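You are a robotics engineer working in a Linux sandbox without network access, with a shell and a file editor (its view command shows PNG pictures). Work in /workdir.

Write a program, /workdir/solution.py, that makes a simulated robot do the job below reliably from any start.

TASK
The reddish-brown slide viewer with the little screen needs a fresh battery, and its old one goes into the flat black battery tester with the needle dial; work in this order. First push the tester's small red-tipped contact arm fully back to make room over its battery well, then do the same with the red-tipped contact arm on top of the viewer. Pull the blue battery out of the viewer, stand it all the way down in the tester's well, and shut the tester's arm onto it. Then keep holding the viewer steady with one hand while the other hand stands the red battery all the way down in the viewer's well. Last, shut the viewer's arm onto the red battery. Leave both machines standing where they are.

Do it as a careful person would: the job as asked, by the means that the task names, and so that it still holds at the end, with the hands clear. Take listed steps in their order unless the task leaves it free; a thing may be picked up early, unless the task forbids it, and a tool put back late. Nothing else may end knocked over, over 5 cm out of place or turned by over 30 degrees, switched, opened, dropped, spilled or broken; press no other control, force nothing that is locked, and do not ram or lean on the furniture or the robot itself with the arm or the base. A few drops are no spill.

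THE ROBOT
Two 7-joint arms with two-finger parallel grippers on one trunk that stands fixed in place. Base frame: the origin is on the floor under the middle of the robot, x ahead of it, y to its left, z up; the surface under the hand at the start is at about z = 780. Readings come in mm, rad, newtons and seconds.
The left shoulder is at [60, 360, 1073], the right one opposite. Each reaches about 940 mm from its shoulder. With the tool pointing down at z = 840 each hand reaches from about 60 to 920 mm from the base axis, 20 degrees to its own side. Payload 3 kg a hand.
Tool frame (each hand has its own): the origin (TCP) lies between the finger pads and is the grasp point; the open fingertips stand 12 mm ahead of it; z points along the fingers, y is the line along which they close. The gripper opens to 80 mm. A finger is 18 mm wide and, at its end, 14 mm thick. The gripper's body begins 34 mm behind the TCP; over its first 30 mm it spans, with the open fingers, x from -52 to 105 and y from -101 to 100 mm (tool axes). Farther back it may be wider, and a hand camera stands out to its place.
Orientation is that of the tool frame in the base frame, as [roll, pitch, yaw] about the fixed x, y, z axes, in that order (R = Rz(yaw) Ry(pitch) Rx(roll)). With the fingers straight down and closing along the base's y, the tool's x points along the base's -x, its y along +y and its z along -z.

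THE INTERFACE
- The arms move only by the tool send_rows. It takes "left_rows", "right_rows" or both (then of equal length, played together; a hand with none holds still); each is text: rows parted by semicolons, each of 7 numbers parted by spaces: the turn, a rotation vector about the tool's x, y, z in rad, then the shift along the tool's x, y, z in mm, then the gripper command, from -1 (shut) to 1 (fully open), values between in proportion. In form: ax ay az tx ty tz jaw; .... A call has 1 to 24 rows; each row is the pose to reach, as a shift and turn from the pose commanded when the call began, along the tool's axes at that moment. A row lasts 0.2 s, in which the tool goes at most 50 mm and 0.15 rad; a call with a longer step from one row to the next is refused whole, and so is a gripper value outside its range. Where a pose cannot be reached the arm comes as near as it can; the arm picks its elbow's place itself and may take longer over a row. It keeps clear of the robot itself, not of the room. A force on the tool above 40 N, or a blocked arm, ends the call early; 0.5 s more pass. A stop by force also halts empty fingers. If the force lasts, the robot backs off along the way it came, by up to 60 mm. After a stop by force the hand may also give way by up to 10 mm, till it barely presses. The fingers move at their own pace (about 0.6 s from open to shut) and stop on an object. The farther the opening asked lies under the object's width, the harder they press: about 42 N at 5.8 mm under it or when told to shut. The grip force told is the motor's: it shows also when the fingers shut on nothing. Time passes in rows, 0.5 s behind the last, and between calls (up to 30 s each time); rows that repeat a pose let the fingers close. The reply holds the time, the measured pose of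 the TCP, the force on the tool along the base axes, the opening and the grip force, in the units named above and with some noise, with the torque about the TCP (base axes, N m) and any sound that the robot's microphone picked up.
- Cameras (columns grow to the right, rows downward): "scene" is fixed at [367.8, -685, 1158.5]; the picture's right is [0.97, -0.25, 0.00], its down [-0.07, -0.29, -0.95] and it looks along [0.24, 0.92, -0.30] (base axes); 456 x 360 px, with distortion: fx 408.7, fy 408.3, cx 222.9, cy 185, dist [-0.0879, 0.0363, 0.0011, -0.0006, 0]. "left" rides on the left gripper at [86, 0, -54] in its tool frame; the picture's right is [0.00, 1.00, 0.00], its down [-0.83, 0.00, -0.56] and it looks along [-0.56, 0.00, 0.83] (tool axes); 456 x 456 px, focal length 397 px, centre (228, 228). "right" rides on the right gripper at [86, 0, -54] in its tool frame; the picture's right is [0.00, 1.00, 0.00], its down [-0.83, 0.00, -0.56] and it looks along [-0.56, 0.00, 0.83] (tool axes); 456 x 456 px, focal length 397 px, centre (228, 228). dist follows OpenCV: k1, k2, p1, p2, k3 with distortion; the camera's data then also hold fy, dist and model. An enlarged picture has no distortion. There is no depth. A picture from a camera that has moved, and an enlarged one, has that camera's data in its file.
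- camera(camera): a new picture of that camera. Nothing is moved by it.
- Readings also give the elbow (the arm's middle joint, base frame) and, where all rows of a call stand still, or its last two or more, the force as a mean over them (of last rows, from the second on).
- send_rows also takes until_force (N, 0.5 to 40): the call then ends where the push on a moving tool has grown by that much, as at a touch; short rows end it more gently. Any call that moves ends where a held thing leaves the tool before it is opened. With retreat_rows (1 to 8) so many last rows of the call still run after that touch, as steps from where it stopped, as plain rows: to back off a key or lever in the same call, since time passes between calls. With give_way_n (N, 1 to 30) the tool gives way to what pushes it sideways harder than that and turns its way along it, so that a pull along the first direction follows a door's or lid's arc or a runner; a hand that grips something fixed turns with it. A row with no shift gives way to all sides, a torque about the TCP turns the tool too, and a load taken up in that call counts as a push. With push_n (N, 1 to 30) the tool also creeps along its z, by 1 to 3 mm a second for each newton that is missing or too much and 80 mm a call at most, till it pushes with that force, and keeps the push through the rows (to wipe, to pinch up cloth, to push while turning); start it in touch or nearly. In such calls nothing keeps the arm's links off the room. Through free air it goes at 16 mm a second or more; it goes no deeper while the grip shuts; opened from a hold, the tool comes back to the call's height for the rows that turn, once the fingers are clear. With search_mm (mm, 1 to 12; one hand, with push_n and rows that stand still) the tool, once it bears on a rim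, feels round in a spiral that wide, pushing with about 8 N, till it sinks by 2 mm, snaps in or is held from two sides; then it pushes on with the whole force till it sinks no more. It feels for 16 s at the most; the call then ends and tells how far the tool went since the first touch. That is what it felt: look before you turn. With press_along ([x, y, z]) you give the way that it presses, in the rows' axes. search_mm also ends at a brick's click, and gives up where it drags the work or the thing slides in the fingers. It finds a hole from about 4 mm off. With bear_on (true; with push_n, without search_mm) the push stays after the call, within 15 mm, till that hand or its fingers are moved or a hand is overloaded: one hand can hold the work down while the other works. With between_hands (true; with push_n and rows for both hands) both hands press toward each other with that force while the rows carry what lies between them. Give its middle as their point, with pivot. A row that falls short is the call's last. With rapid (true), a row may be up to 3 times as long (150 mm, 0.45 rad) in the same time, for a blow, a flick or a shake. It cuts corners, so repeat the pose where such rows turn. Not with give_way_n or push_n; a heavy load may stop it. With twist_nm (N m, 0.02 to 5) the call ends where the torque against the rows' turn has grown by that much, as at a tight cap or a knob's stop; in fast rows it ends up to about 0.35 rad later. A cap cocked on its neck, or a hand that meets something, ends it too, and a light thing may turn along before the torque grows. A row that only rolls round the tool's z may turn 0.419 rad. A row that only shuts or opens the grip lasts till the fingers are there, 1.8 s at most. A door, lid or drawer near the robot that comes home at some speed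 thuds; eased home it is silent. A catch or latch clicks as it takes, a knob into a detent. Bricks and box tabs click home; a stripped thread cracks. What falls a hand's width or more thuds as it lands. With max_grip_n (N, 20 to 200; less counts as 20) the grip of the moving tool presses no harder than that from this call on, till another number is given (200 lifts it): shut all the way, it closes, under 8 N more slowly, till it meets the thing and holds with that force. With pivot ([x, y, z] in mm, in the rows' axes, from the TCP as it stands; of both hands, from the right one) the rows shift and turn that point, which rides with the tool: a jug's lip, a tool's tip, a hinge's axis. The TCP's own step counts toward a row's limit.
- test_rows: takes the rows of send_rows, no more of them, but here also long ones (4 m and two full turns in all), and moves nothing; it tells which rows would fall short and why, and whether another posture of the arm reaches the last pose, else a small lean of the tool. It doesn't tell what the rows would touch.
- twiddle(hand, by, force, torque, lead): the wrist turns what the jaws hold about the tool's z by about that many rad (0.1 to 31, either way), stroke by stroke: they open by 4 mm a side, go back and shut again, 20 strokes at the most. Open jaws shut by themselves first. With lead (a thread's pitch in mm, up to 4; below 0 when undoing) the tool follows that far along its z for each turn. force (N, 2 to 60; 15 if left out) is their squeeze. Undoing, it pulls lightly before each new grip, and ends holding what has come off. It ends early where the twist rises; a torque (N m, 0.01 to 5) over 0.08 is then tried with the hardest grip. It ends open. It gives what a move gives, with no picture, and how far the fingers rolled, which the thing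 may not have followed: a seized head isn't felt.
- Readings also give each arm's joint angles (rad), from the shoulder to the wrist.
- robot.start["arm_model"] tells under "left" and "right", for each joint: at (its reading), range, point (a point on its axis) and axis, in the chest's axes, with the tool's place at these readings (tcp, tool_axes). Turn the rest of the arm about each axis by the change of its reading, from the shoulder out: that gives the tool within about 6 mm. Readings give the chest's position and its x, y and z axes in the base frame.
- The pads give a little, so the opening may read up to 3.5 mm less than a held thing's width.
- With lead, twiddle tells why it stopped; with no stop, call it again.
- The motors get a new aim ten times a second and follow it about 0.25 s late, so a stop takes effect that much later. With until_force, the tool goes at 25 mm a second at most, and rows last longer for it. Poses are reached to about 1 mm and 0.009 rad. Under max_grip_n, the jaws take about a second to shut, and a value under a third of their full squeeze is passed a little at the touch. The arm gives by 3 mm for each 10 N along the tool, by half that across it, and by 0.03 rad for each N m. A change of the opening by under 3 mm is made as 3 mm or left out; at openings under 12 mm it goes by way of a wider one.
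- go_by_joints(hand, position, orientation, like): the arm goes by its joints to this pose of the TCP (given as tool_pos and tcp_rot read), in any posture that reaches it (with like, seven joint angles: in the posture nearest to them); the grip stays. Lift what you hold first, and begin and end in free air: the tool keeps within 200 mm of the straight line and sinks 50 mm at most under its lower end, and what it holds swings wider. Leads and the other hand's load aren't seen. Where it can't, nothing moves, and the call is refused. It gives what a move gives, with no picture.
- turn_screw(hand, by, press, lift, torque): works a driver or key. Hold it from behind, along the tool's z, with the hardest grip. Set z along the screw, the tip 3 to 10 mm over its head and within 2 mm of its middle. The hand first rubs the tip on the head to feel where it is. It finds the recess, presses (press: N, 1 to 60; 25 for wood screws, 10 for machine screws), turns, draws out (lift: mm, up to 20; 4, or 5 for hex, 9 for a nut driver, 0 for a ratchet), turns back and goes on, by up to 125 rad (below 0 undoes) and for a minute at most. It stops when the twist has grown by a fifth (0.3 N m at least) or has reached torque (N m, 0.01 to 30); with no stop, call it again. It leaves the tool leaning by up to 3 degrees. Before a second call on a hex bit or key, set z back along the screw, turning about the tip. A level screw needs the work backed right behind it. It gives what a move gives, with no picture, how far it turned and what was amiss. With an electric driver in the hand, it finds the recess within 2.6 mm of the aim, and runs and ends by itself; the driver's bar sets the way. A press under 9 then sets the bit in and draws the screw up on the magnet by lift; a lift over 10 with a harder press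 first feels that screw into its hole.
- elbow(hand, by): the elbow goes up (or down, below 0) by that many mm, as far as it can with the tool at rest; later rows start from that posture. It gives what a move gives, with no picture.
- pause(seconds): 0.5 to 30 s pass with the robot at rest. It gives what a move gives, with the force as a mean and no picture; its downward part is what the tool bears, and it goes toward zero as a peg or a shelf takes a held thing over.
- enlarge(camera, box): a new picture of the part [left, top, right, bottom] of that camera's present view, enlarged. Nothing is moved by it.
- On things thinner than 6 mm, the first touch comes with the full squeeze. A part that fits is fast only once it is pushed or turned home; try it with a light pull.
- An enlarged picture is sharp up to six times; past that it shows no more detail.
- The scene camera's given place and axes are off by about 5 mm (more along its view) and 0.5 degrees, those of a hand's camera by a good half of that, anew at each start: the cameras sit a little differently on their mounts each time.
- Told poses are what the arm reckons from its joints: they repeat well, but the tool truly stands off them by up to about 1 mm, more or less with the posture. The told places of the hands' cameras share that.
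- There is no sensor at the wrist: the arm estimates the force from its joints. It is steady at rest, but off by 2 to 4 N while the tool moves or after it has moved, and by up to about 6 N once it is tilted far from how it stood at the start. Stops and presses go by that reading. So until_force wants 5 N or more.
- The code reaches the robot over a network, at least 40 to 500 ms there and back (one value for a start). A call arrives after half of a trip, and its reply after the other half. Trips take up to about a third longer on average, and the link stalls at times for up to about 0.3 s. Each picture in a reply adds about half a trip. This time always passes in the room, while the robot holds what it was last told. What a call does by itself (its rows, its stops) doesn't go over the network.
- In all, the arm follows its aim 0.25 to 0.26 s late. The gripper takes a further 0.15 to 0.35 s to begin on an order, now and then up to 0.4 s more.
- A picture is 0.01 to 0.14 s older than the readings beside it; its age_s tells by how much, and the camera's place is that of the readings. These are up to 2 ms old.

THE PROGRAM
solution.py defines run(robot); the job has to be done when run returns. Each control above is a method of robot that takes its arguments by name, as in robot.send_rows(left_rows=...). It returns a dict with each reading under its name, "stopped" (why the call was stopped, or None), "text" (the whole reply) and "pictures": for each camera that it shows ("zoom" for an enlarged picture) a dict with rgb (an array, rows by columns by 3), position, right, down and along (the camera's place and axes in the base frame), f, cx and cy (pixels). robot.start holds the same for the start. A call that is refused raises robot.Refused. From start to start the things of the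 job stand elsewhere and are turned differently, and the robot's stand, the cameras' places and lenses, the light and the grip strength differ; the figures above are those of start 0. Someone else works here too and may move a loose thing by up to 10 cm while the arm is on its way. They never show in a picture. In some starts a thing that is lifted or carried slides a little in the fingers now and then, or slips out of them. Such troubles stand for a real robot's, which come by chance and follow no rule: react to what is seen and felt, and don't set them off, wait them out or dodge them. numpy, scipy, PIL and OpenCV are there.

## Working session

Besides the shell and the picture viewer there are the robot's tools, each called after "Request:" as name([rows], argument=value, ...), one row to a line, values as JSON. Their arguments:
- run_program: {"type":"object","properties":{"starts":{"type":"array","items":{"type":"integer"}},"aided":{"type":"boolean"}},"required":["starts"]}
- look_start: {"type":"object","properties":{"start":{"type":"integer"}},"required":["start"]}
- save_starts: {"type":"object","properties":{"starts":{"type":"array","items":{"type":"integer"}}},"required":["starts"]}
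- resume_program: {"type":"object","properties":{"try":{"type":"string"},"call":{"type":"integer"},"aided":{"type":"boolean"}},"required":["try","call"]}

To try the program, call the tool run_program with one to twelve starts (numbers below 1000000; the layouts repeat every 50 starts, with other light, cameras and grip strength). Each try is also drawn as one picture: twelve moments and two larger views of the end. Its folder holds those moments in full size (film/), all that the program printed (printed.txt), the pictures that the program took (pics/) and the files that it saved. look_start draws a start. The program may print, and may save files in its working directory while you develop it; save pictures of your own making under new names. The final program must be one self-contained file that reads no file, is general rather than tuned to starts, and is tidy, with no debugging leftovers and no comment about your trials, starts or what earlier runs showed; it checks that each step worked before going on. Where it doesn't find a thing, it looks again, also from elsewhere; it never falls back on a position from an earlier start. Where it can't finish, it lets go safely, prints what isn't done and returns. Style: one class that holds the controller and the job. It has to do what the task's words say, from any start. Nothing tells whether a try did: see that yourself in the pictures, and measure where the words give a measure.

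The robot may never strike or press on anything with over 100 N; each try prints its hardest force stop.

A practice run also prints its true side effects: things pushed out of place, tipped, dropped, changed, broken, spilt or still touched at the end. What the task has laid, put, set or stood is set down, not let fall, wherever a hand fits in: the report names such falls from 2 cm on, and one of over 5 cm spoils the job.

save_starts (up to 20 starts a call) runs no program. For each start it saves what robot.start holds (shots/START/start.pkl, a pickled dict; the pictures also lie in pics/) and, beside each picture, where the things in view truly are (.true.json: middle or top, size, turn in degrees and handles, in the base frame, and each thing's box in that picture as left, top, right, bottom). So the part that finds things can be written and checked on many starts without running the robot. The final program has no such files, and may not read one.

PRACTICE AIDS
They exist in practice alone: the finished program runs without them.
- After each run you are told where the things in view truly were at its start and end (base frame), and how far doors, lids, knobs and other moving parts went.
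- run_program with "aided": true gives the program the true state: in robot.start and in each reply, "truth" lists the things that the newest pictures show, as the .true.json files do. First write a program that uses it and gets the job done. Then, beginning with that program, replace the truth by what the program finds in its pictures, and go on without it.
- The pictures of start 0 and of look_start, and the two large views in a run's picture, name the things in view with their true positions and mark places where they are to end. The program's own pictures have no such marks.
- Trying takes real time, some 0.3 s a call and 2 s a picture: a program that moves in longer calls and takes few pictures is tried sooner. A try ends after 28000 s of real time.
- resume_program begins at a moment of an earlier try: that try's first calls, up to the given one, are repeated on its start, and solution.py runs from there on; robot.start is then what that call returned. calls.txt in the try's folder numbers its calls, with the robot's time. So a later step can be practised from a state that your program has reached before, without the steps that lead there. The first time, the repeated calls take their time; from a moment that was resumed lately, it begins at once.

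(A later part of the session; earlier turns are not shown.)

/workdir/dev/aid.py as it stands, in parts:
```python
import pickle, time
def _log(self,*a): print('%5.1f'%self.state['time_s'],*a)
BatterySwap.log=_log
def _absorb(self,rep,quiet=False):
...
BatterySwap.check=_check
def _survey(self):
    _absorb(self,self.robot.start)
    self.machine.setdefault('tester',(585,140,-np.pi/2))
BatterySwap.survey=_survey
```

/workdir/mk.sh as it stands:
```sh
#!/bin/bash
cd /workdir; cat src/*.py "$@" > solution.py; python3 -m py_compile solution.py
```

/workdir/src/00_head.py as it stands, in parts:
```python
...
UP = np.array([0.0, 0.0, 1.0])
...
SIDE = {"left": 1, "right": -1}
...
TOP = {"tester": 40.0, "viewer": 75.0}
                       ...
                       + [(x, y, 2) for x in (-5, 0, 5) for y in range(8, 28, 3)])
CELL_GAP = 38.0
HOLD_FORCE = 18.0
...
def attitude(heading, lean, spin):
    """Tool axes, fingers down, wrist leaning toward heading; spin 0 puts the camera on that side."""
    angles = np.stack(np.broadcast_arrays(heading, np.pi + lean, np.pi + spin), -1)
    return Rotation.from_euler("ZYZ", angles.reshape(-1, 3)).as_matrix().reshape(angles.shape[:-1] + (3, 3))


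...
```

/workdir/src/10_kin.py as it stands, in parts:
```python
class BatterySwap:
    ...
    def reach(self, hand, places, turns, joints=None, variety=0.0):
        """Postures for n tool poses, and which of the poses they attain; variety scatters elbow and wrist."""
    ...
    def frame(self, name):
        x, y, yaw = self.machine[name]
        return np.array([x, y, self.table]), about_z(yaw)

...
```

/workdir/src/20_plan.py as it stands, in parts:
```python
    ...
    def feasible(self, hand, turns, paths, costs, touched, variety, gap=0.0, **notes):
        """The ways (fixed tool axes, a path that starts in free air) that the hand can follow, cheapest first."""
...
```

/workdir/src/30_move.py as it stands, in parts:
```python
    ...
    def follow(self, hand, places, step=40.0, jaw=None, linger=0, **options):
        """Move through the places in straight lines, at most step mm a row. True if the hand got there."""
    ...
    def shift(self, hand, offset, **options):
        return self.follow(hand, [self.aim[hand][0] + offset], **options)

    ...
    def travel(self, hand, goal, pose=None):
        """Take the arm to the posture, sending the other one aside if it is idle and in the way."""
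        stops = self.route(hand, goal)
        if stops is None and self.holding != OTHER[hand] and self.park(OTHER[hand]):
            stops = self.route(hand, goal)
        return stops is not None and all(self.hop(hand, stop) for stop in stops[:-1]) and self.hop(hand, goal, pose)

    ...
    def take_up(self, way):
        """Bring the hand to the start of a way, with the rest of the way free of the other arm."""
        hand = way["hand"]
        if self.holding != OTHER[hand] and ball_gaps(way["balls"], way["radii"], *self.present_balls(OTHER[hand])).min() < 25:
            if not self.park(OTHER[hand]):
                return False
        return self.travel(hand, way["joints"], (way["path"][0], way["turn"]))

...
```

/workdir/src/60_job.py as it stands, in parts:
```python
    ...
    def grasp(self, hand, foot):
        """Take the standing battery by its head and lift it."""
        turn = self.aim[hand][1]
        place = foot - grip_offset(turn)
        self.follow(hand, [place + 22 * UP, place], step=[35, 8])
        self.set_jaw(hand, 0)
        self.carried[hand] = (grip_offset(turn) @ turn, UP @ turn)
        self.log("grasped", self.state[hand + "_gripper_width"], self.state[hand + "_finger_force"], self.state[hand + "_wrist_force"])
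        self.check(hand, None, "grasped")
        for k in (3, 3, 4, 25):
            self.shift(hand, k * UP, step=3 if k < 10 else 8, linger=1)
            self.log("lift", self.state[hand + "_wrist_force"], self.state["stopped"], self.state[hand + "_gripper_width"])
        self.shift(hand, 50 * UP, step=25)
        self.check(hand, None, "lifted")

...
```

View /workdir/runs/009_start20/film.png

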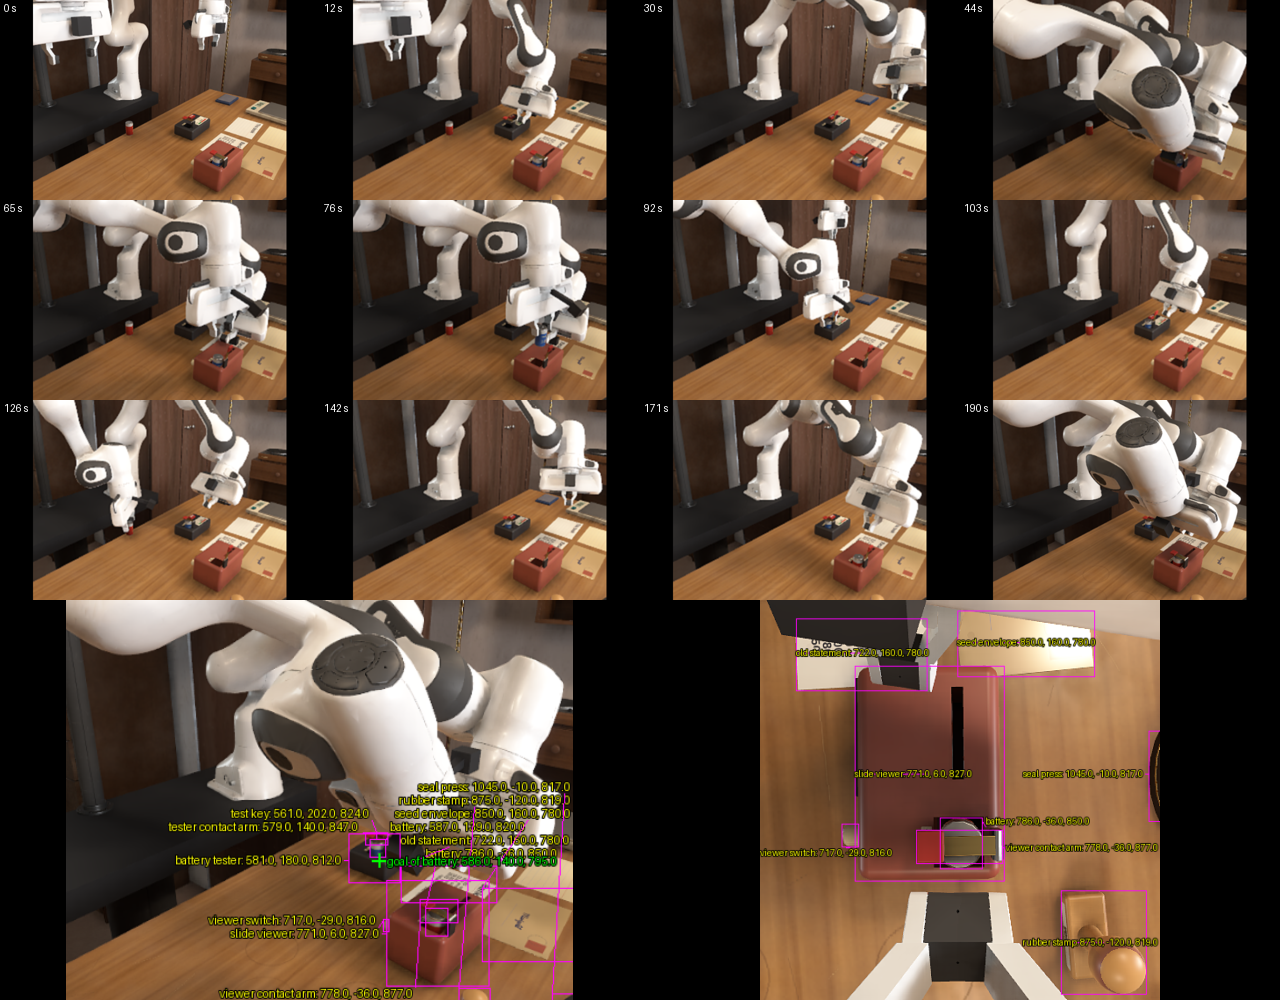

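```bash
cd /workdir; cat > src/50_look.py <<'E'
    # ---------------------------------------------------------------- looking

    def face(self, hand, point, distance, leans, roll=None):
        """Point the fingers at a place from some distance, which also shows it to the hand's camera."""
        heading, lean = self.random.uniform((0, leans[0]), (2 * np.pi, leans[1]), (200, 2)).T
        turns = attitude(heading, lean, np.pi)
        ways = self.feasible(hand, turns, (point - distance * turns[:, :, 2])[:, None], 0 * lean,
                             lambda owner, part: False, 0.1, 80)
        wanted = np.r_[self.joints(hand)[:6], self.joints(hand)[6] if roll is None else roll]
        ways.sort(key=lambda way: way["cost"] + 4 * np.abs(way["joints"] - wanted).max())
        return any(self.take_up(way) for way in ways[:3])

    def overlook(self, hand, x, y):
        """Hold the hand's camera high above a place on the table, looking straight down."""
        turn = attitude(np.pi + 0.25 * SIDE[hand] * 0, CAMERA_TILT, np.pi)
        place = np.array([x, y, self.table + 500]) - turn @ CAMERA_PLACE
        joints, good = self.reach(hand, place[None], turn[None])
        return good[0] and self.travel(hand, joints[0], (place, turn))

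    def calibrate(self, hand, name):
        origin, axes = self.frame(name)
        point = origin + axes @ [-35, -8, TOP[name]]
        chain = self.chain[hand]
        rolls = (chain["low"][6] + chain["high"][6]) / 2 + np.array([-1.8, 0, 1.8])
        if self.joints(hand)[6] > rolls[1]:
            rolls = rolls[::-1]
        for roll in rolls:
            if self.face(hand, point, 130, (0, 0.15), roll):
                self.check(hand, name, "calib")

E
sed -i 's/^CELL_GAP = 38.0/CELL_GAP = 38.0\nCAMERA_PLACE, CAMERA_TILT = np.array([86.0, 0.0, -54.0]), 0.598/' src/00_head.py
python3 - <<'E'
s=open('/workdir/dev/aid.py').read()
s=s.replace("print('%5.1f'%self.state['time_s'],*a)","print('%5.1f %3d'%(self.state['time_s'],time.time()-T0),*a) if not(a[0]=='hop' and a[2] and np.abs(a[4]).max()<.15) else None").replace("import pickle, time","import pickle, time\nT0=time.time()")
s=s[:s.index('def _survey')]+'''def _survey(self):
    _absorb(self,self.robot.start)
    self.machine.setdefault('tester',(585,140,-np.pi/2))
    for hand,y in(('right',-190),('left',140)):
        assert self.overlook(hand,590,y);self.check(hand,'all','survey')
    self.calibrate('right','viewer');self.calibrate('left','tester');self.log('calibrated')
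BatterySwap.survey=_survey
'''
open('/workdir/dev/aid.py','w').write(s)
s=open('/workdir/src/60_job.py').read()
s=s.replace('''        for k in (3, 3, 4, 25):
            self.shift(hand, k * UP, step=3 if k < 10 else 8, linger=1)
            self.log("lift", self.state[hand + "_wrist_force"], self.state["stopped"], self.state[hand + "_gripper_width"])
        self.shift(hand, 50 * UP, step=25)
''','''        self.follow(hand, [place + 35 * UP, place + 85 * UP], step=[7, 25], until_force=12)
        self.log("lift", self.state[hand + "_wrist_force"], self.state["stopped"], self.state[hand + "_gripper_width"])
''')
open('/workdir/src/60_job.py','w').write(s)
E
./mk.sh dev/aid.py; (for i in $(seq 20); do sleep 30; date; ps -eo pcpu,pmem,cmd --sort=-pcpu | head -4 | cut -c1-150; done > /tmp/ps.txt 2>&1 &)
```

```text
(no output)
```

Request:
run_program(starts=[0,1,2,22,24,39], aided=true)

```text
start 0: the program ran to its end; ended at 251 s after 121 calls; force stops 1, the hardest at 40 N; side effects: none; picture: runs/010_start0/film.png
truly, at the start (base frame, mm): tester contact arm middle [627.0, 90.0, 846.0], turned to -0.0 degrees (shut 0.0, open 100.0); viewer contact arm middle [630.0, -75.0, 877.0], turned to 1.8 degrees (shut 0.0, open 100.0); battery middle [637.0, -78.0, 850.0], turned 69.0 degrees; tester well top [635.0, 90.0, 795.0], turned -90.0 degrees; slide viewer middle [636.0, -33.0, 827.0], turned -111.0 degrees; battery middle [545.0, -213.0, 805.0], turned -114.0 degrees; viewer battery well top [637.0, -78.0, 825.0], turned -111.0 degrees; test key middle [610.0, 152.0, 824.0], slid to -0.0 (shut 0.0, open 4.0); battery tester middle [630.0, 130.0, 812.0], turned -90.0 degrees; viewer switch middle [574.0, -51.0, 816.0], turned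 to 0.0 degrees (shut 0.0, open 60.0); old statement middle [772.0, 110.0, 780.0], turned -92.0 degrees; book plate middle [772.0, 285.0, 780.0], turned -88.0 degrees; stamp pad middle [600.0, 500.0, 787.0], turned 90.0 degrees; tare key middle [752.0, 436.0, 805.0], slid to -0.0 (shut 0.0, open 4.0)
truly, at the end (base frame, mm): tester contact arm middle [627.0, 89.0, 846.0], turned to -0.0 degrees (shut 0.0, open 100.0); viewer contact arm middle [631.0, -75.0, 877.0], turned to 1.6 degrees (shut 0.0, open 100.0); battery middle [638.0, -78.0, 850.0], turned 58.0 degrees; slide viewer middle [637.0, -34.0, 827.0], turned -112.0 degrees; battery middle [631.0, -19.0, 868.0], turned -154.0 degrees; viewer battery well top [638.0, -78.0, 825.0], turned -112.0 degrees; viewer switch middle [575.0, -51.0, 816.0], turned to 0.0 degrees (shut 0.0, open 60.0); battery tester middle [630.0, 129.0, 812.0], turned -90.0 degrees; test key middle [610.0, 151.0, 824.0], slid to -0.0 (shut 0.0, open 4.0); old statement middle [772.0, 110.0, 780.0], turned -92.0 degrees; seed envelope middle [900.0, 110.0, 780.0], turned -89.0 degrees; book plate middle [772.0, 285.0, 780.0], turned -88.0 degrees; rubber stamp middle [925.0, -170.0, 819.0], turned -90.0 degrees; record card middle [900.0, 285.0, 780.0], turned -90.0 degrees
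truly, parts that move: tester contact arm turns from 0 (shut) to 100 (open) degrees: -0 at the start, -0 to 100 on the way, -0 at the end; viewer contact arm turns from 0 (shut) to 100 (open) degrees: 1.8 at the start, 1.4 to 100 on the way, 1.6 at the end; test key slides from 0 (shut) to 4 (open) mm: -0 at the start, -0 to -0 on the way, -0 at the end; viewer switch turns from 0 (shut) to 60 (open) degrees: 0 at the start, 0 to 0 on the way, 0 at the end; tare key slides from 0 (shut) to 4 (open) mm: -0 at the start, -0 to -0 on the way, -0 at the end; repeat switch slides from 0 (shut) to 30 (open) mm: 0 at the start, 0 to 0 on the way, 0 at the end
 30.  0.]
102.7 188 hold [ 0.8 -0.5  0.2] [-5.7, 1.1, 17.3] None
114.1 214 grasped 24.4 41.5 [-0.2, -0.9, 0.6]
117.7 223 lift [-1.2, -1.5, 0.3] stopped in row 6 (right hand): the held thing left the tool; the commanded pose is now the measured one 0.0
117.7 224 lifted None {'tester': 100.0, 'viewer': 100.0} [([638.0, -79.0, 850.0], 0), ([545.0, -213.0, 805.0], 0)]
132.1 244 down [ 0.3 -0.2 -4.1] None [0.0, -2.7, 1.4]
135.6 249 placed tester {'tester': 100.0, 'viewer': 100.0} [([638.0, -78.0, 850.0], 0), ([545.0, -213.0, 805.0], 0)]
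135.6 250 plan right [97. 15.  0.] 28 [-67.  24.] [59. 42.  0.]
147.6 264 hold [0.9 0.2 0.1] [-1.8, 1.0, 1.6] stopped in row 4 (left hand): the force on the tool passed its limit at 40 N (the readings are from after the stop); the commanded pose is now the measured one
148.9 266 plan right [ 37.  23. 180.] 28 [-94.  19.] [87. 40.  0.]
155.3 275 hold [ 0.2  0.1 -0.2] [-6.7, 2.2, 17.7] None
166.6 297 swept True None [-0.2, -1.9, 0.4]
168.2 300 end [ 0.3 -0.1 -1.7] None [2.1, -1.7, 3.0]
170.7 306 after tester {'tester': -0.0, 'viewer': 100.0} [([638.0, -78.0, 850.0], 0), ([545.0, -213.0, 805.0], 0)]
181.5 321 grasped 24.8 41.7 [2.9, -0.5, -1.1]
186.4 330 lift [-0.5, -2.3, -1.5] None 24.8
186.4 331 lifted None {'tester': -0.0, 'viewer': 100.0} [([638.0, -78.0, 850.0], 0), ([545.0, -213.0, 890.0], 0)]
186.4 332 plan right [ 20.   9. 180.] 28 [-83.  12.] [50. 59.  0.]
194.4 345 hold [ 1.6 -0.8  0.1] [-2.4, 2.0, 21.0] None
201.5 365 down [ 2.2 -1.4 46.7] stopped in row 4 (right hand): the force on the tool changed by as much as was asked; the commanded pose now lies on the row's line, as far along as the tool got [0.1, -0.9, 0.5]
219.0 419 search [ 4.2  3.9 46.4] None elbow: [249.9, -279.0, 1325.8]
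right joints allow a turn about the tool's z of: [5.236, -1.571]
the right tool went since the first touch: [2.6, 4.9, -0.2]
chest position: [-0.7, -0.1, 1073.0]
chest axes: [[1.0, 0.0, 0.0007], [0.0, 1.0, 0.0], [-0.0007, 0.0, 1.0]]
stops so far: 1, the hardest at 40 N
223.3 431 placed viewer {'tester': -0.0, 'viewer': 100.0} [([638.0, -78.0, 850.0], 0), ([631.0, -19.0, 868.0], 90)]
223.3 431 held [-2.1, 1.5, 18.0]
225.3 435 plan right [-70.  15. 180.] 31 [-92. -39.] [48. 56.  0.]
236.1 449 hold [ 2.3 -0.5  0.2] [-1.9, 1.4, 16.8] None
245.1 470 swept True None [-0.4, -0.6, 0.4]
246.8 474 end [-0.3  0.6 -1.6] None [1.5, -2.1, 3.9]
248.7 480 after viewer {'tester': -0.0, 'viewer': 1.4} [([638.0, -78.0, 850.0], 0), ([631.0, -19.0, 868.0], 90)]

start 1: the program ran to its end; ended at 221 s after 140 calls; force stops 0; side effects: none; picture: runs/010_start1/film.png
truly, at the start (base frame, mm): tester contact arm middle [577.0, 140.0, 846.0], turned to -0.0 degrees (shut 0.0, open 100.0); viewer contact arm middle [437.0, -305.0, 877.0], turned to 1.8 degrees (shut 0.0, open 100.0); battery middle [440.0, -312.0, 850.0], turned 25.0 degrees; tester well top [585.0, 140.0, 795.0], turned -90.0 degrees; slide viewer middle [470.0, -279.0, 827.0], turned -155.0 degrees; battery middle [530.0, -10.0, 805.0], turned 102.0 degrees; viewer battery well top [440.0, -312.0, 825.0], turned -155.0 degrees; test key middle [560.0, 202.0, 824.0], slid to -0.0 (shut 0.0, open 4.0); battery tester middle [580.0, 180.0, 812.0], turned -90.0 degrees; old statement middle [722.0, 160.0, 780.0], turned -92.0 degrees; viewer switch middle [412.0, -249.0, 816.0], turned to 0.0 degrees (shut 0.0, open 60.0); book plate middle [722.0, 335.0, 780.0], turned -88.0 degrees; seed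 envelope middle [850.0, 160.0, 780.0], turned -89.0 degrees; sorting table left drawer middle [611.0, 307.0, 683.0], slid to 0.0 (shut 0.0, open 288.0); record card middle [850.0, 335.0, 780.0], turned -90.0 degrees
truly, at the end (base frame, mm): tester contact arm middle [580.0, 141.0, 847.0], turned to 1.4 degrees (shut 0.0, open 100.0); viewer contact arm middle [437.0, -306.0, 877.0], turned to 1.4 degrees (shut 0.0, open 100.0); battery middle [588.0, 141.0, 820.0], turned 89.0 degrees; tester well top [588.0, 141.0, 795.0], turned -90.0 degrees; slide viewer middle [470.0, -279.0, 827.0], turned -155.0 degrees; battery middle [441.0, -312.0, 850.0], turned 81.0 degrees; viewer battery well top [440.0, -312.0, 825.0], turned -155.0 degrees; viewer switch middle [413.0, -249.0, 816.0], turned to 0.0 degrees (shut 0.0, open 60.0); sorting table middle drawer middle [611.0, -200.0, 683.0], slid to 0.0 (shut 0.0, open 288.0); rechargeable battery middle [800.0, -340.0, 805.0], turned -71.0 degrees; rechargeable battery middle [800.0, -385.0, 805.0], turned -180.0 degrees; staple strip middle [865.0, -265.0, 783.0], turned -83.0 degrees; staple strip middle [865.0, -230.0, 783.0], turned -90.0 degrees; rubber stamp middle [875.0, -120.0, 819.0], turned -90.0 degrees
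truly, parts that move: tester contact arm turns from 0 (shut) to 100 (open) degrees: -0 at the start, -0 to 100 on the way, 1.4 at the end; viewer contact arm turns from 0 (shut) to 100 (open) degrees: 1.8 at the start, 1.3 to 100 on the way, 1.4 at the end; test key slides from 0 (shut) to 4 (open) mm: -0 at the start, -0 to -0 on the way, -0 at the end; viewer switch turns from 0 (shut) to 60 (open) degrees: 0 at the start, 0 to 0 on the way, 0 at the end; sorting table left drawer slides from 0 (shut) to 288 (open) mm: 0 at the start, 0 to 0 on the way, 0 at the end; sorting table middle drawer slides from 0 (shut) to 288 (open) mm: 0 at the start, 0 to 0 on the way, 0 at the end; tare key slides from 0 (shut) to 4 (open) mm: -0 at the start, -0 to -0 on the way, -0 at the end
, -1.5, 1.8]
 86.0 170 lift [-0.1, -0.4, -0.3] None 24.3
 86.0 170 lifted None {'tester': 100.0, 'viewer': 100.0} [([440.0, -312.0, 935.0], 0), ([530.0, -10.0, 805.0], 0)]
 97.2 191 down [0.3 0.1 0.3] stopped in row 12 (left hand): the force on the tool changed by as much as was asked; the commanded pose now lies on the row's line, as far along as the tool got [-2.0, -0.5, 0.6]
100.1 195 placed tester {'tester': 100.0, 'viewer': 100.0} [([588.0, 140.0, 820.0], 0), ([530.0, -10.0, 805.0], 0)]
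100.1 196 plan right [60. 23.  0.] 28 [-64.  19.] [72. 38.  0.]
109.2 208 hold [ 0.2 -0.5  0.2] [-4.9, -0.4, 16.8] None
116.8 224 swept True None [-1.2, -0.1, 1.1]
118.2 228 end [ 0.1  0.4 -0.1] None [-1.0, -1.3, 5.2]
119.5 232 after tester {'tester': 6.0, 'viewer': 100.0} [([588.0, 140.0, 820.0], 0), ([530.0, -10.0, 805.0], 0)]
120.7 234 plan right [ 37.  15. 180.] 29 [-87.  24.] [81. 39.  0.]
126.0 242 hold [ 0.1  0.1 -0.1] [-9.1, 3.5, 28.5] None
134.6 260 swept True None [0.3, 0.2, 2.0]
135.6 262 end [ 0.2  0.  -0.2] None [-0.4, -2.2, 6.2]
137.0 265 after tester {'tester': 6.0, 'viewer': 100.0} [([588.0, 141.0, 820.0], 0), ([530.0, -10.0, 805.0], 0)]
138.2 268 plan right [ 23.  17. 180.] 28 [-94.  24.] [66. 35.  0.]
147.5 280 hold [0.4 0.4 0. ] [-5.8, 0.8, 17.5] None
155.0 296 swept True None [1.5, 1.0, 2.3]
156.0 299 end [ 0.3 -0.1 -0.5] None [0.8, -0.1, 4.6]
157.4 303 after tester {'tester': 1.3, 'viewer': 100.0} [([589.0, 141.0, 820.0], 0), ([530.0, -10.0, 805.0], 0)]
171.1 323 grasped 24.5 41.2 [-0.5, -1.1, 1.4]
175.3 330 lift [-2.1, -1.5, -0.6] None 24.5
175.3 330 lifted None {'tester': 1.4, 'viewer': 100.0} [([588.0, 141.0, 820.0], 0), ([530.0, -10.0, 890.0], 0)]
175.3 330 plan left [ 14.  26. 180.] 27 [-80.  14.] [343.  41.   0.]
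183.1 344 hold [0.5 0.1 0. ] [-3.6, -3.1, 17.9] None
191.9 366 down [-0.5  0.   0.6] stopped in row 13 (left hand): the force on the tool changed by as much as was asked; the commanded pose now lies on the row's line, as far along as the tool got [-0.4, -1.5, 0.5]
195.2 374 placed viewer {'tester': 1.4, 'viewer': 100.0} [([588.0, 141.0, 820.0], 0), ([441.0, -312.0, 850.0], 0)]
195.2 374 held [0.4, -3.1, 18.9]
196.6 376 plan right [-46.  15. 180.] 36 [-83. -12.] [46. 59.  0.]
210.3 394 hold [ 1.3 -0.8 -0.1] [-0.7, -0.1, 18.9] None
217.0 407 swept True None [0.9, 0.1, 3.3]
218.4 410 end [-0.5  0.3 -1.6] None [0.9, -0.5, 5.4]
219.8 414 after viewer {'tester': 1.4, 'viewer': 1.3} [([588.0, 141.0, 820.0], 0), ([441.0, -312.0, 850.0], 0)]

start 2: the program crashed; ended at 219 s after 115 calls; force stops 0; side effects: tester is still touched; picture: runs/010_start2/film.png
truly, at the start (base frame, mm): tester contact arm middle [577.0, 90.0, 846.0], turned to -0.0 degrees (shut 0.0, open 100.0); viewer contact arm middle [647.0, -357.0, 877.0], turned to 1.8 degrees (shut 0.0, open 100.0); battery middle [654.0, -360.0, 850.0], turned 64.0 degrees; tester well top [585.0, 90.0, 795.0], turned -90.0 degrees; slide viewer middle [656.0, -316.0, 827.0], turned -116.0 degrees; battery middle [682.0, -108.0, 805.0], turned 170.0 degrees; viewer battery well top [654.0, -360.0, 825.0], turned -116.0 degrees; test key middle [560.0, 152.0, 824.0], slid to -0.0 (shut 0.0, open 4.0); viewer switch middle [592.0, -329.0, 816.0], turned to 0.0 degrees (shut 0.0, open 60.0); battery tester middle [580.0, 130.0, 812.0], turned -90.0 degrees; rechargeable battery middle [800.0, -435.0, 805.0], turned -180.0 degrees; battery middle [800.0, -480.0, 805.0], turned -157.0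 degrees; rechargeable battery middle [800.0, -390.0, 805.0], turned -71.0 degrees; old statement middle [722.0, 110.0, 780.0], turned -92.0 degrees; coin saucer middle [770.0, -610.0, 789.0], turned 90.0 degrees
truly, at the end (base frame, mm): tester contact arm middle [579.0, 90.0, 849.0], turned to 6.0 degrees (shut 0.0, open 100.0); viewer contact arm middle [678.0, -370.0, 903.0], turned to 100.0 degrees (shut 0.0, open 100.0); battery middle [585.0, 90.0, 820.0], turned 97.0 degrees; slide viewer middle [656.0, -314.0, 827.0], turned -116.0 degrees; battery middle [682.0, -108.0, 805.0], turned 170.0 degrees; viewer battery well top [654.0, -358.0, 825.0], turned -116.0 degrees; test key middle [561.0, 152.0, 824.0], slid to -0.0 (shut 0.0, open 4.0); battery tester middle [581.0, 130.0, 812.0], turned -90.0 degrees; old statement middle [722.0, 110.0, 780.0], turned -92.0 degrees; seed envelope middle [850.0, 110.0, 780.0], turned -89.0 degrees; rubber stamp middle [875.0, -170.0, 819.0], turned -90.0 degrees; viewer switch middle [593.0, -327.0, 816.0], turned to 0.0 degrees (shut 0.0, open 60.0)
truly, parts that move: tester contact arm turns from 0 (shut) to 100 (open) degrees: -0 at the start, -0 to 100 on the way, 6 at the end; viewer contact arm turns from 0 (shut) to 100 (open) degrees: 1.8 at the start, 1.8 to 100 on the way, 100 at the end; test key slides from 0 (shut) to 4 (open) mm: -0 at the start, -0 to -0 on the way, -0 at the end; viewer switch turns from 0 (shut) to 60 (open) degrees: 0 at the start, 0 to 0 on the way, 0 at the end
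.4, 1.0, 0.5]
105.1 213 lift [-1.6, -0.3, -1.0] None 24.8
105.1 215 lifted None {'tester': 100.0, 'viewer': 100.0} [([654.0, -358.0, 935.0], 0), ([682.0, -108.0, 805.0], 0), ([800.0, -480.0, 805.0], 0)]
124.4 253 down [0.6 0.5 0.8] stopped in row 12 (right hand): the force on the tool changed by as much as was asked; the commanded pose now lies on the row's line, as far along as the tool got [-0.2, -0.9, 1.0]
127.7 258 placed tester {'tester': 100.0, 'viewer': 100.0} [([585.0, 90.0, 820.0], 0), ([682.0, -108.0, 805.0], 0)]
127.7 259 plan right [90. 19.  0.] 33 [-61.  24.] [77. 43.  0.]
140.3 274 hold [ 0.7 -0.  -0.5] [-7.3, 1.7, 18.5] None
149.2 297 swept True None [0.3, -0.4, 1.6]
150.9 301 end [-0.1  0.5 -1.1] None [-0.1, 0.1, 4.4]
152.5 306 after tester {'tester': 6.0, 'viewer': 100.0} [([585.0, 90.0, 820.0], 0), ([682.0, -108.0, 805.0], 0)]
154.3 310 plan right [ 23.  16. 180.] 28 [-94.  21.] [48. 40.  0.]
160.4 318 hold [ 0.9 -0.  -0.4] [-5.8, 1.8, 18.1] None
168.7 337 swept True None [-1.1, -0.1, 0.0]
169.9 340 end [-0.2  0.1 -0.8] None [-1.0, -0.2, 2.9]
171.7 345 after tester {'tester': 6.0, 'viewer': 100.0} [([585.0, 90.0, 820.0], 0), ([682.0, -108.0, 805.0], 0)]
173.4 348 plan right [ 25.  19. 180.] 28 [-71.  24.] [77. 39.  0.]
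183.9 361 hold [ 1.7  1.1 -0.2] [-6.8, 1.8, 16.3] None
192.2 378 swept True None [-0.5, -1.1, 2.2]
193.4 382 end [-0.4 -0.3 -1.1] None [-0.7, -1.6, 5.3]
195.1 387 after tester {'tester': 6.0, 'viewer': 100.0} [([585.0, 90.0, 820.0], 0), ([682.0, -108.0, 805.0], 0)]
196.8 391 plan right [ 20.  18. 180.] 28 [-73.  24.] [64. 39.  0.]
207.0 404 hold [ 1.4  0.5 -0.3] [-2.0, 0.7, 15.2] None
215.4 426 swept True None [-0.9, -1.3, 1.3]
216.6 429 end [-0.3 -0.2 -1. ] None [-1.5, -2.3, 4.5]
218.2 433 after tester {'tester': 6.0, 'viewer': 100.0} [([585.0, 90.0, 820.0], 0), ([682.0, -108.0, 805.0], 0)]
Traceback (most recent call last):
  File "solution.py", line 622, in run
    BatterySwap(robot).work()
    ~~~~~~~~~~~~~~~~~~~~~~~^^
  File "solution.py", line 615, in work
    self.swing("tester", False)
    ~~~~~~~~~~^^^^^^^^^^^^^^^^^
  File "solution.py", line 541, in swing
    raise RuntimeError(f"the {name}'s contact arm would not {'open' if opening else 'shut'}")
RuntimeError: the tester's contact arm would not shut

start 22: the program crashed; ended at 102 s after 58 calls; force stops 0; side effects: battery blue is still touched; picture: runs/010_start22/film.png
truly, at the start (base frame, mm): tester contact arm middle [577.0, 140.0, 846.0], turned to -0.0 degrees (shut 0.0, open 100.0); viewer contact arm middle [719.0, -138.0, 877.0], turned to 1.8 degrees (shut 0.0, open 100.0); battery middle [711.0, -140.0, 850.0], turned -76.0 degrees; tester well top [585.0, 140.0, 795.0], turned -90.0 degrees; slide viewer middle [739.0, -175.0, 827.0], turned 104.0 degrees; battery middle [630.0, 63.0, 805.0], turned 3.0 degrees; viewer battery well top [711.0, -140.0, 825.0], turned 104.0 degrees; test key middle [560.0, 202.0, 824.0], slid to -0.0 (shut 0.0, open 4.0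); battery tester middle [580.0, 180.0, 812.0], turned -90.0 degrees; rechargeable battery middle [800.0, -340.0, 805.0], turned -71.0 degrees; rechargeable battery middle [800.0, -385.0, 805.0], turned -180.0 degrees; old statement middle [722.0, 160.0, 780.0], turned -92.0 degrees; staple strip middle [865.0, -230.0, 783.0], turned -90.0 degrees; staple strip middle [865.0, -265.0, 783.0], turned -83.0 degrees; battery middle [800.0, -430.0, 805.0], turned -157.0 degrees; rubber stamp middle [875.0, -120.0, 819.0], turned -90.0 degrees
truly, at the end (base frame, mm): tester contact arm middle [613.0, 141.0, 873.0], turned to 100.0 degrees (shut 0.0, open 100.0); viewer contact arm middle [687.0, -147.0, 903.0], turned to 100.0 degrees (shut 0.0, open 100.0); battery middle [713.0, -141.0, 934.0], turned -76.0 degrees; slide viewer middle [739.0, -176.0, 827.0], turned 104.0 degrees; viewer battery well top [712.0, -140.0, 825.0], turned 104.0 degrees; rechargeable battery middle [800.0, -340.0, 805.0], turned -71.0 degrees; staple strip middle [865.0, -230.0, 783.0], turned -90.0 degrees; staple strip middle [865.0, -265.0, 783.0], turned -83.0 degrees; staple strip middle [865.0, -300.0, 783.0], turned -76.0 degrees; rechargeable battery middle [800.0, -385.0, 805.0], turned -180.0 degrees; rubber stamp middle [875.0, -120.0, 819.0], turned -90.0 degrees; sorting table middle drawer middle [611.0, -200.0, 683.0], slid to 0.0 (shut 0.0, open 288.0); number wheel middle [1005.0, -370.0, 832.0], turned to 0.0 degrees (shut 0.0, open 270.0); desk stapler lever middle [1077.0, -201.0, 867.0], turned to -0.0 degrees (shut 0.0, open 36.0); desk stapler middle [1042.0, -211.0, 811.0], turned -94.0 degrees; seal press lever middle [1060.0, -9.0, 873.0], turned to -0.0 degrees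 (shut 0.0, open 36.0)
truly, parts that move: tester contact arm turns from 0 (shut) to 100 (open) degrees: -0 at the start, -0 to 100 on the way, 100 at the end; viewer contact arm turns from 0 (shut) to 100 (open) degrees: 1.8 at the start, 1.5 to 100 on the way, 100 at the end; test key slides from 0 (shut) to 4 (open) mm: -0 at the start, -0 to -0 on the way, -0 at the end; sorting table left drawer slides from 0 (shut) to 288 (open) mm: 0 at the start, 0 to 0 on the way, 0 at the end; tare key slides from 0 (shut) to 4 (open) mm: -0 at the start, -0 to -0 on the way, -0 at the end; viewer switch turns from 0 (shut) to 60 (open) degrees: 0 at the start, 0 to 0 on the way, 0 at the end; sorting table middle drawer slides from 0 (shut) to 288 (open) mm: 0 at the start, 0 to 0 on the way, 0 at the end; desk stapler lever turns from 0 (shut) to 36 (open) degrees: -0 at the start, -0 to -0 on the way, -0 at the end
 26.9  42 calibrated
 26.9  42 plan right [ 98.  38. 180.] 38 [-53.  24.] [67. 43.  0.]
 37.5  58 hold [ 0.5 -0.1 -0.2] [-6.1, -1.2, 19.4] None
 44.5  74 swept True None [1.7, 1.1, -2.0]
 45.7  77 end [-0.2 -1.1  0.6] None [-2.3, 2.7, 0.2]
 46.9  80 after tester {'tester': 100.0, 'viewer': 1.8} [([711.0, -140.0, 850.0], 0), ([630.0, 63.0, 805.0], 0)]
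 48.0  82 plan left [ 77.  45. 180.] 32 [-40.  14.] [282.  41.   0.]
 58.1 100 hold [ 0.3  0.2 -0.1] [-5.4, -1.2, 18.4] None
 68.5 129 swept True None [0.2, -1.2, 1.6]
 69.7 133 end [ 0.6 -2.7  0.8] None [5.8, -0.3, 1.5]
 71.7 139 after viewer {'tester': 100.0, 'viewer': 100.0} [([712.0, -140.0, 850.0], 0), ([630.0, 63.0, 805.0], 0)]
 73.0 143 plan right [ -3.  17. 180.] 25 [-76.  14.] [188.  74. 180.]
 86.8 164 hold [ 1.2 -1.1 -0.1] [0.7, -0.2, 17.5] None
 96.2 186 grasped 24.7 23.7 [-0.1, 0.2, -1.3]
100.2 195 lift [-0.1, 0.2, -2.4] None 24.7
100.2 196 lifted None {'tester': 100.0, 'viewer': 100.0} [([713.0, -141.0, 934.0], 0), ([630.0, 63.0, 805.0], 0)]
Traceback (most recent call last):
  File "solution.py", line 622, in run
    BatterySwap(robot).work()
    ~~~~~~~~~~~~~~~~~~~~~~~^^
  File "solution.py", line 614, in work
    self.move_old_battery()
    ~~~~~~~~~~~~~~~~~~~~~^^
  File "solution.py", line 583, in move_old_battery
    assert self.take_up(way)
           ~~~~~~~~~~~~^^^^^
AssertionError

start 24: the program ran to its end; ended at 232 s after 117 calls; force stops 0; side effects: none; picture: runs/010_start24/film.png
truly, at the start (base frame, mm): tester contact arm middle [577.0, 140.0, 846.0], turned to -0.0 degrees (shut 0.0, open 100.0); viewer contact arm middle [730.0, -144.0, 877.0], turned to 1.8 degrees (shut 0.0, open 100.0); battery middle [725.0, -150.0, 850.0], turned -41.0 degrees; tester well top [585.0, 140.0, 795.0], turned -90.0 degrees; slide viewer middle [767.0, -164.0, 827.0], turned 139.0 degrees; battery middle [425.0, 1.0, 805.0], turned -7.0 degrees; viewer battery well top [725.0, -150.0, 825.0], turned 139.0 degrees; test key middle [560.0, 202.0, 824.0], slid to -0.0 (shut 0.0, open 4.0); battery tester middle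 [580.0, 180.0, 812.0], turned -90.0 degrees; viewer switch middle [772.0, -100.0, 816.0], turned to 0.0 degrees (shut 0.0, open 60.0); rechargeable battery middle [800.0, -340.0, 805.0], turned -71.0 degrees; old statement middle [722.0, 160.0, 780.0], turned -92.0 degrees; rechargeable battery middle [800.0, -385.0, 805.0], turned -180.0 degrees; book plate middle [722.0, 335.0, 780.0], turned -88.0 degrees; battery middle [800.0, -430.0, 805.0], turned -157.0 degrees; sorting table middle drawer middle [611.0, -200.0, 683.0], slid to 0.0 (shut 0.0, open 288.0)
truly, at the end (base frame, mm): tester contact arm middle [581.0, 144.0, 847.0], turned to 1.7 degrees (shut 0.0, open 100.0); viewer contact arm middle [731.0, -145.0, 877.0], turned to 1.6 degrees (shut 0.0, open 100.0); battery middle [590.0, 145.0, 820.0], turned 83.0 degrees; tester well top [589.0, 144.0, 795.0], turned -93.0 degrees; slide viewer middle [769.0, -164.0, 827.0], turned 139.0 degrees; battery middle [727.0, -150.0, 850.0], turned -48.0 degrees; viewer battery well top [726.0, -150.0, 825.0], turned 139.0 degrees; viewer switch middle [773.0, -100.0, 816.0], turned to 0.0 degrees (shut 0.0, open 60.0); rubber stamp middle [875.0, -120.0, 819.0], turned -90.0 degrees; staple strip middle [865.0, -230.0, 783.0], turned -90.0 degrees; staple strip middle [865.0, -265.0, 783.0], turned -83.0 degrees; staple strip middle [865.0, -300.0, 783.0], turned -76.0 degrees; rechargeable battery middle [800.0, -340.0, 805.0], turned -71.0 degrees; rechargeable battery middle [800.0, -385.0, 805.0], turned -180.0 degrees; battery middle [800.0, -430.0, 805.0], turned -157.0 degrees; desk stapler lever middle [1077.0, -201.0, 867.0], turned to -0.0 degrees (shut 0.0, open 36.0)
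truly, parts that move: tester contact arm turns from 0 (shut) to 100 (open) degrees: -0 at the start, -0 to 100 on the way, 1.7 at the end; viewer contact arm turns from 0 (shut) to 100 (open) degrees: 1.8 at the start, 1.2 to 100 on the way, 1.6 at the end; test key slides from 0 (shut) to 4 (open) mm: -0 at the start, -0 to -0 on the way, -0 at the end; viewer switch turns from 0 (shut) to 60 (open) degrees: 0 at the start, 0 to 0 on the way, 0 at the end; sorting table middle drawer slides from 0 (shut) to 288 (open) mm: 0 at the start, 0 to 0 on the way, 0 at the end; sorting table left drawer slides from 0 (shut) to 288 (open) mm: 0 at the start, 0 to 0 on the way, 0 at the end; desk stapler lever turns from 0 (shut) to 36 (open) degrees: -0 at the start, -0 to -0 on the way, -0 at the end; number wheel turns from 0 (shut) to 270 (open) degrees: 0 at the start, 0 to 0 on the way, 0 at the end
': 100.0} [([726.0, -150.0, 850.0], 0), ([425.0, 1.0, 805.0], 0), ([800.0, -430.0, 805.0], 0)]
 77.6 155 plan right [  6.   2. 180.] 9 [ -5. -49.] [ 97.  77. 180.]
 88.6 171 hold [ 2.  -0.8 -0.1] [0.7, -6.0, 18.6] None
 97.4 194 grasped 24.8 30.3 [0.2, 0.2, 1.1]
101.9 207 lift [2.4, -1.0, -2.5] None 24.8
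101.9 208 lifted None {'tester': 100.0, 'viewer': 100.0} [([726.0, -151.0, 935.0], 0), ([425.0, 1.0, 805.0], 0)]
117.2 238 down [0.1 0.5 3.8] stopped in row 12 (right hand): the force on the tool changed by as much as was asked; the commanded pose now lies on the row's line, as far along as the tool got [1.3, 0.1, 1.4]
134.5 279 search [2.1 5.8 3.2] None , 1.424, -0.019, 0.867, -2.382]
right_elbow: [266.8, -159.0, 1225.9]
right joints allow a turn about the tool's z of: [4.887, -1.571]
the right tool went since the first touch: [1.8, 5.2, -0.6]
chest position: [0.0, -0.1, 1073.0]
chest axes: [[1.0, 0.0, 0.0002], [0.0, 1.0, 0.0], [-0.0002, 0.0, 1.0]]
137.9 284 MOVED tester (587.0, 139.0) (588.0, 144.0)
137.9 284 placed tester {'tester': 100.0, 'viewer': 100.0} [([590.0, 145.0, 820.0], 0), ([425.0, 1.0, 805.0], 0)]
137.9 285 plan right [ 49.  31. 180.] 36 [-69.  21.] [73. 42.  0.]
149.6 298 hold [ 0.8 -0.4  0.1] [-1.4, -2.4, 13.3] None
160.5 319 swept True None [2.1, 0.2, 1.6]
162.1 324 end [ 0.4  0.8 -1.7] None [1.1, -0.5, 5.0]
163.6 330 after tester {'tester': 1.5, 'viewer': 100.0} [([590.0, 145.0, 820.0], 0), ([425.0, 1.0, 805.0], 0)]
176.8 353 grasped 24.8 30.4 [0.4, -0.1, 1.2]
181.2 363 lift [-0.2, -0.6, -1.9] None 24.8
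181.2 364 lifted None {'tester': 1.7, 'viewer': 100.0} [([590.0, 145.0, 820.0], 0), ([426.0, 1.0, 890.0], 0)]
181.2 365 plan right [ -0.   2. 180.] 11 [ 12. -40.] [ 89.  75. 180.]
194.0 387 hold [ 1.6 -0.6  0.2] [2.4, -3.2, 17.7] None
204.6 413 down [-0.3  0.5 -0.2] stopped in row 13 (right hand): the force on the tool changed by as much as was asked; the commanded pose now lies on the row's line, as far along as the tool got [1.2, -0.3, -1.2]
207.4 420 placed viewer {'tester': 1.7, 'viewer': 100.0} [([590.0, 145.0, 820.0], 0), ([727.0, -150.0, 850.0], 0)]
207.4 420 held [1.4, -2.8, 19.3]
209.0 423 plan left [81. 34.  0.] 32 [-94. -27.] [283.  36. 180.]
218.8 435 hold [0.5 0.1 0.4] [-1.7, 0.4, 17.7] None
226.9 453 swept True None [0.2, -1.2, 0.8]
228.4 457 end [-0.4 -0.  -1.3] None [0.1, -2.7, 4.5]
230.1 461 after viewer {'tester': 1.7, 'viewer': 1.4} [([590.0, 145.0, 820.0], 0), ([728.0, -150.0, 850.0], 0), ([800.0, -430.0, 805.0], 0)]

start 39: the program crashed; ended at 107 s after 57 calls; force stops 0; side effects: battery blue is still touched; picture: runs/010_start39/film.png
truly, at the start (base frame, mm): tester contact arm middle [577.0, 140.0, 846.0], turned to -0.0 degrees (shut 0.0, open 100.0); viewer contact arm middle [776.0, -150.0, 877.0], turned to 1.8 degrees (shut 0.0, open 100.0); battery middle [769.0, -148.0, 850.0], turned -112.0 degrees; tester well top [585.0, 140.0, 795.0], turned -90.0 degrees; slide viewer middle [770.0, -192.0, 827.0], turned 68.0 degrees; battery middle [590.0, -127.0, 805.0], turned -118.0 degrees; viewer battery well top [769.0, -148.0, 825.0], turned 68.0 degrees; test key middle [560.0, 202.0, 824.0], slid to -0.0 (shut 0.0, open 4.0); battery tester middle [580.0, 180.0, 812.0], turned -90.0 degrees; old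 statement middle [722.0, 160.0, 780.0], turned -92.0 degrees; book plate middle [722.0, 335.0, 780.0], turned -88.0 degrees; rechargeable battery middle [800.0, -340.0, 805.0], turned -71.0 degrees; tare key middle [702.0, 486.0, 805.0], slid to -0.0 (shut 0.0, open 4.0); viewer switch middle [832.0, -175.0, 816.0], turned to 0.0 degrees (shut 0.0, open 60.0); rechargeable battery middle [800.0, -385.0, 805.0], turned -180.0 degrees; seed envelope middle [850.0, 160.0, 780.0], turned -89.0 degrees
truly, at the end (base frame, mm): tester contact arm middle [613.0, 140.0, 873.0], turned to 100.0 degrees (shut 0.0, open 100.0); viewer contact arm middle [745.0, -138.0, 903.0], turned to 100.0 degrees (shut 0.0, open 100.0); battery middle [769.0, -148.0, 934.0], turned -112.0 degrees; tester well top [587.0, 140.0, 795.0], turned -89.0 degrees; slide viewer middle [770.0, -192.0, 827.0], turned 68.0 degrees; battery middle [590.0, -127.0, 805.0], turned -118.0 degrees; viewer battery well top [769.0, -148.0, 825.0], turned 68.0 degrees; viewer switch middle [832.0, -175.0, 816.0], turned to 0.0 degrees (shut 0.0, open 60.0); rechargeable battery middle [800.0, -340.0, 805.0], turned -71.0 degrees; rubber stamp middle [875.0, -120.0, 819.0], turned -90.0 degrees; staple strip middle [865.0, -230.0, 783.0], turned -90.0 degrees; staple strip middle [865.0, -265.0, 783.0], turned -83.0 degrees; staple strip middle [865.0, -300.0, 783.0], turned -76.0 degrees; rechargeable battery middle [800.0, -385.0, 805.0], turned -180.0 degrees; battery middle [800.0, -430.0, 805.0], turned -157.0 degrees; desk stapler lever middle [1076.0, -202.0, 867.0], turned to -0.0 degrees (shut 0.0, open 36.0)
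truly, parts that move: tester contact arm turns from 0 (shut) to 100 (open) degrees: -0 at the start, -0 to 100 on the way, 100 at the end; viewer contact arm turns from 0 (shut) to 100 (open) degrees: 1.8 at the start, 1.5 to 100 on the way, 100 at the end; test key slides from 0 (shut) to 4 (open) mm: -0 at the start, -0 to -0 on the way, -0 at the end; tare key slides from 0 (shut) to 4 (open) mm: -0 at the start, -0 to -0 on the way, -0 at the end; viewer switch turns from 0 (shut) to 60 (open) degrees: 0 at the start, 0 to 0 on the way, 0 at the end; number wheel turns from 0 (shut) to 270 (open) degrees: 0 at the start, 0 to 0 on the way, 0 at the end; desk stapler lever turns from 0 (shut) to 36 (open) degrees: -0 at the start, -0 to -0 on the way, -0 at the end
 29.0  44 calibrated
 29.0  45 plan right [ 98.  38. 180.] 38 [-53.  24.] [67. 43.  0.]
 40.3  64 hold [0.6 0.6 0.1] [-4.2, 3.3, 17.2] None
 48.1  83 swept True None [0.0, -0.5, -1.1]
 49.4  87 end [ 0.  -0.7  0.6] None [-2.1, -1.6, -1.9]
 50.7  90 after tester {'tester': 100.0, 'viewer': 1.8} [([769.0, -148.0, 850.0], 0), ([590.0, -127.0, 805.0], 0)]
 52.1  95 plan right [-53.  49. 180.] 12 [-36.  14.] [152.  77. 180.]
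 67.8 118 hold [ 2.5 -1.4 -0.6] [-2.7, -1.0, 18.6] None
 75.4 136 swept True None [2.7, 0.2, -1.4]
 76.7 139 end [-0.  -1.   0.8] None [6.7, 0.7, 0.3]
 78.0 143 after viewer {'tester': 100.0, 'viewer': 100.0} [([769.0, -148.0, 850.0], 0), ([590.0, -127.0, 805.0], 0), ([800.0, -430.0, 805.0], 0)]
 79.6 147 plan right [  3.  17. 180.] 25 [-73.   9.] [187.  63.   0.]
 91.6 164 hold [ 0.4 -3.2 -0.2] [-2.0, 0.6, 18.7] None
100.9 186 grasped 24.8 20.1 [2.7, -1.1, -0.1]
105.3 199 lift [2.5, 0.5, 0.3] None 24.8
105.3 199 lifted None {'tester': 100.0, 'viewer': 100.0} [([769.0, -148.0, 935.0], 1), ([590.0, -127.0, 805.0], 0), ([800.0, -430.0, 805.0], 0)]
Traceback (most recent call last):
  File "solution.py", line 622, in run
    BatterySwap(robot).work()
    ~~~~~~~~~~~~~~~~~~~~~~~^^
  File "solution.py", line 614, in work
    self.move_old_battery()
    ~~~~~~~~~~~~~~~~~~~~~^^
  File "solution.py", line 583, in move_old_battery
    assert self.take_up(way)
           ~~~~~~~~~~~~^^^^^
AssertionError
```

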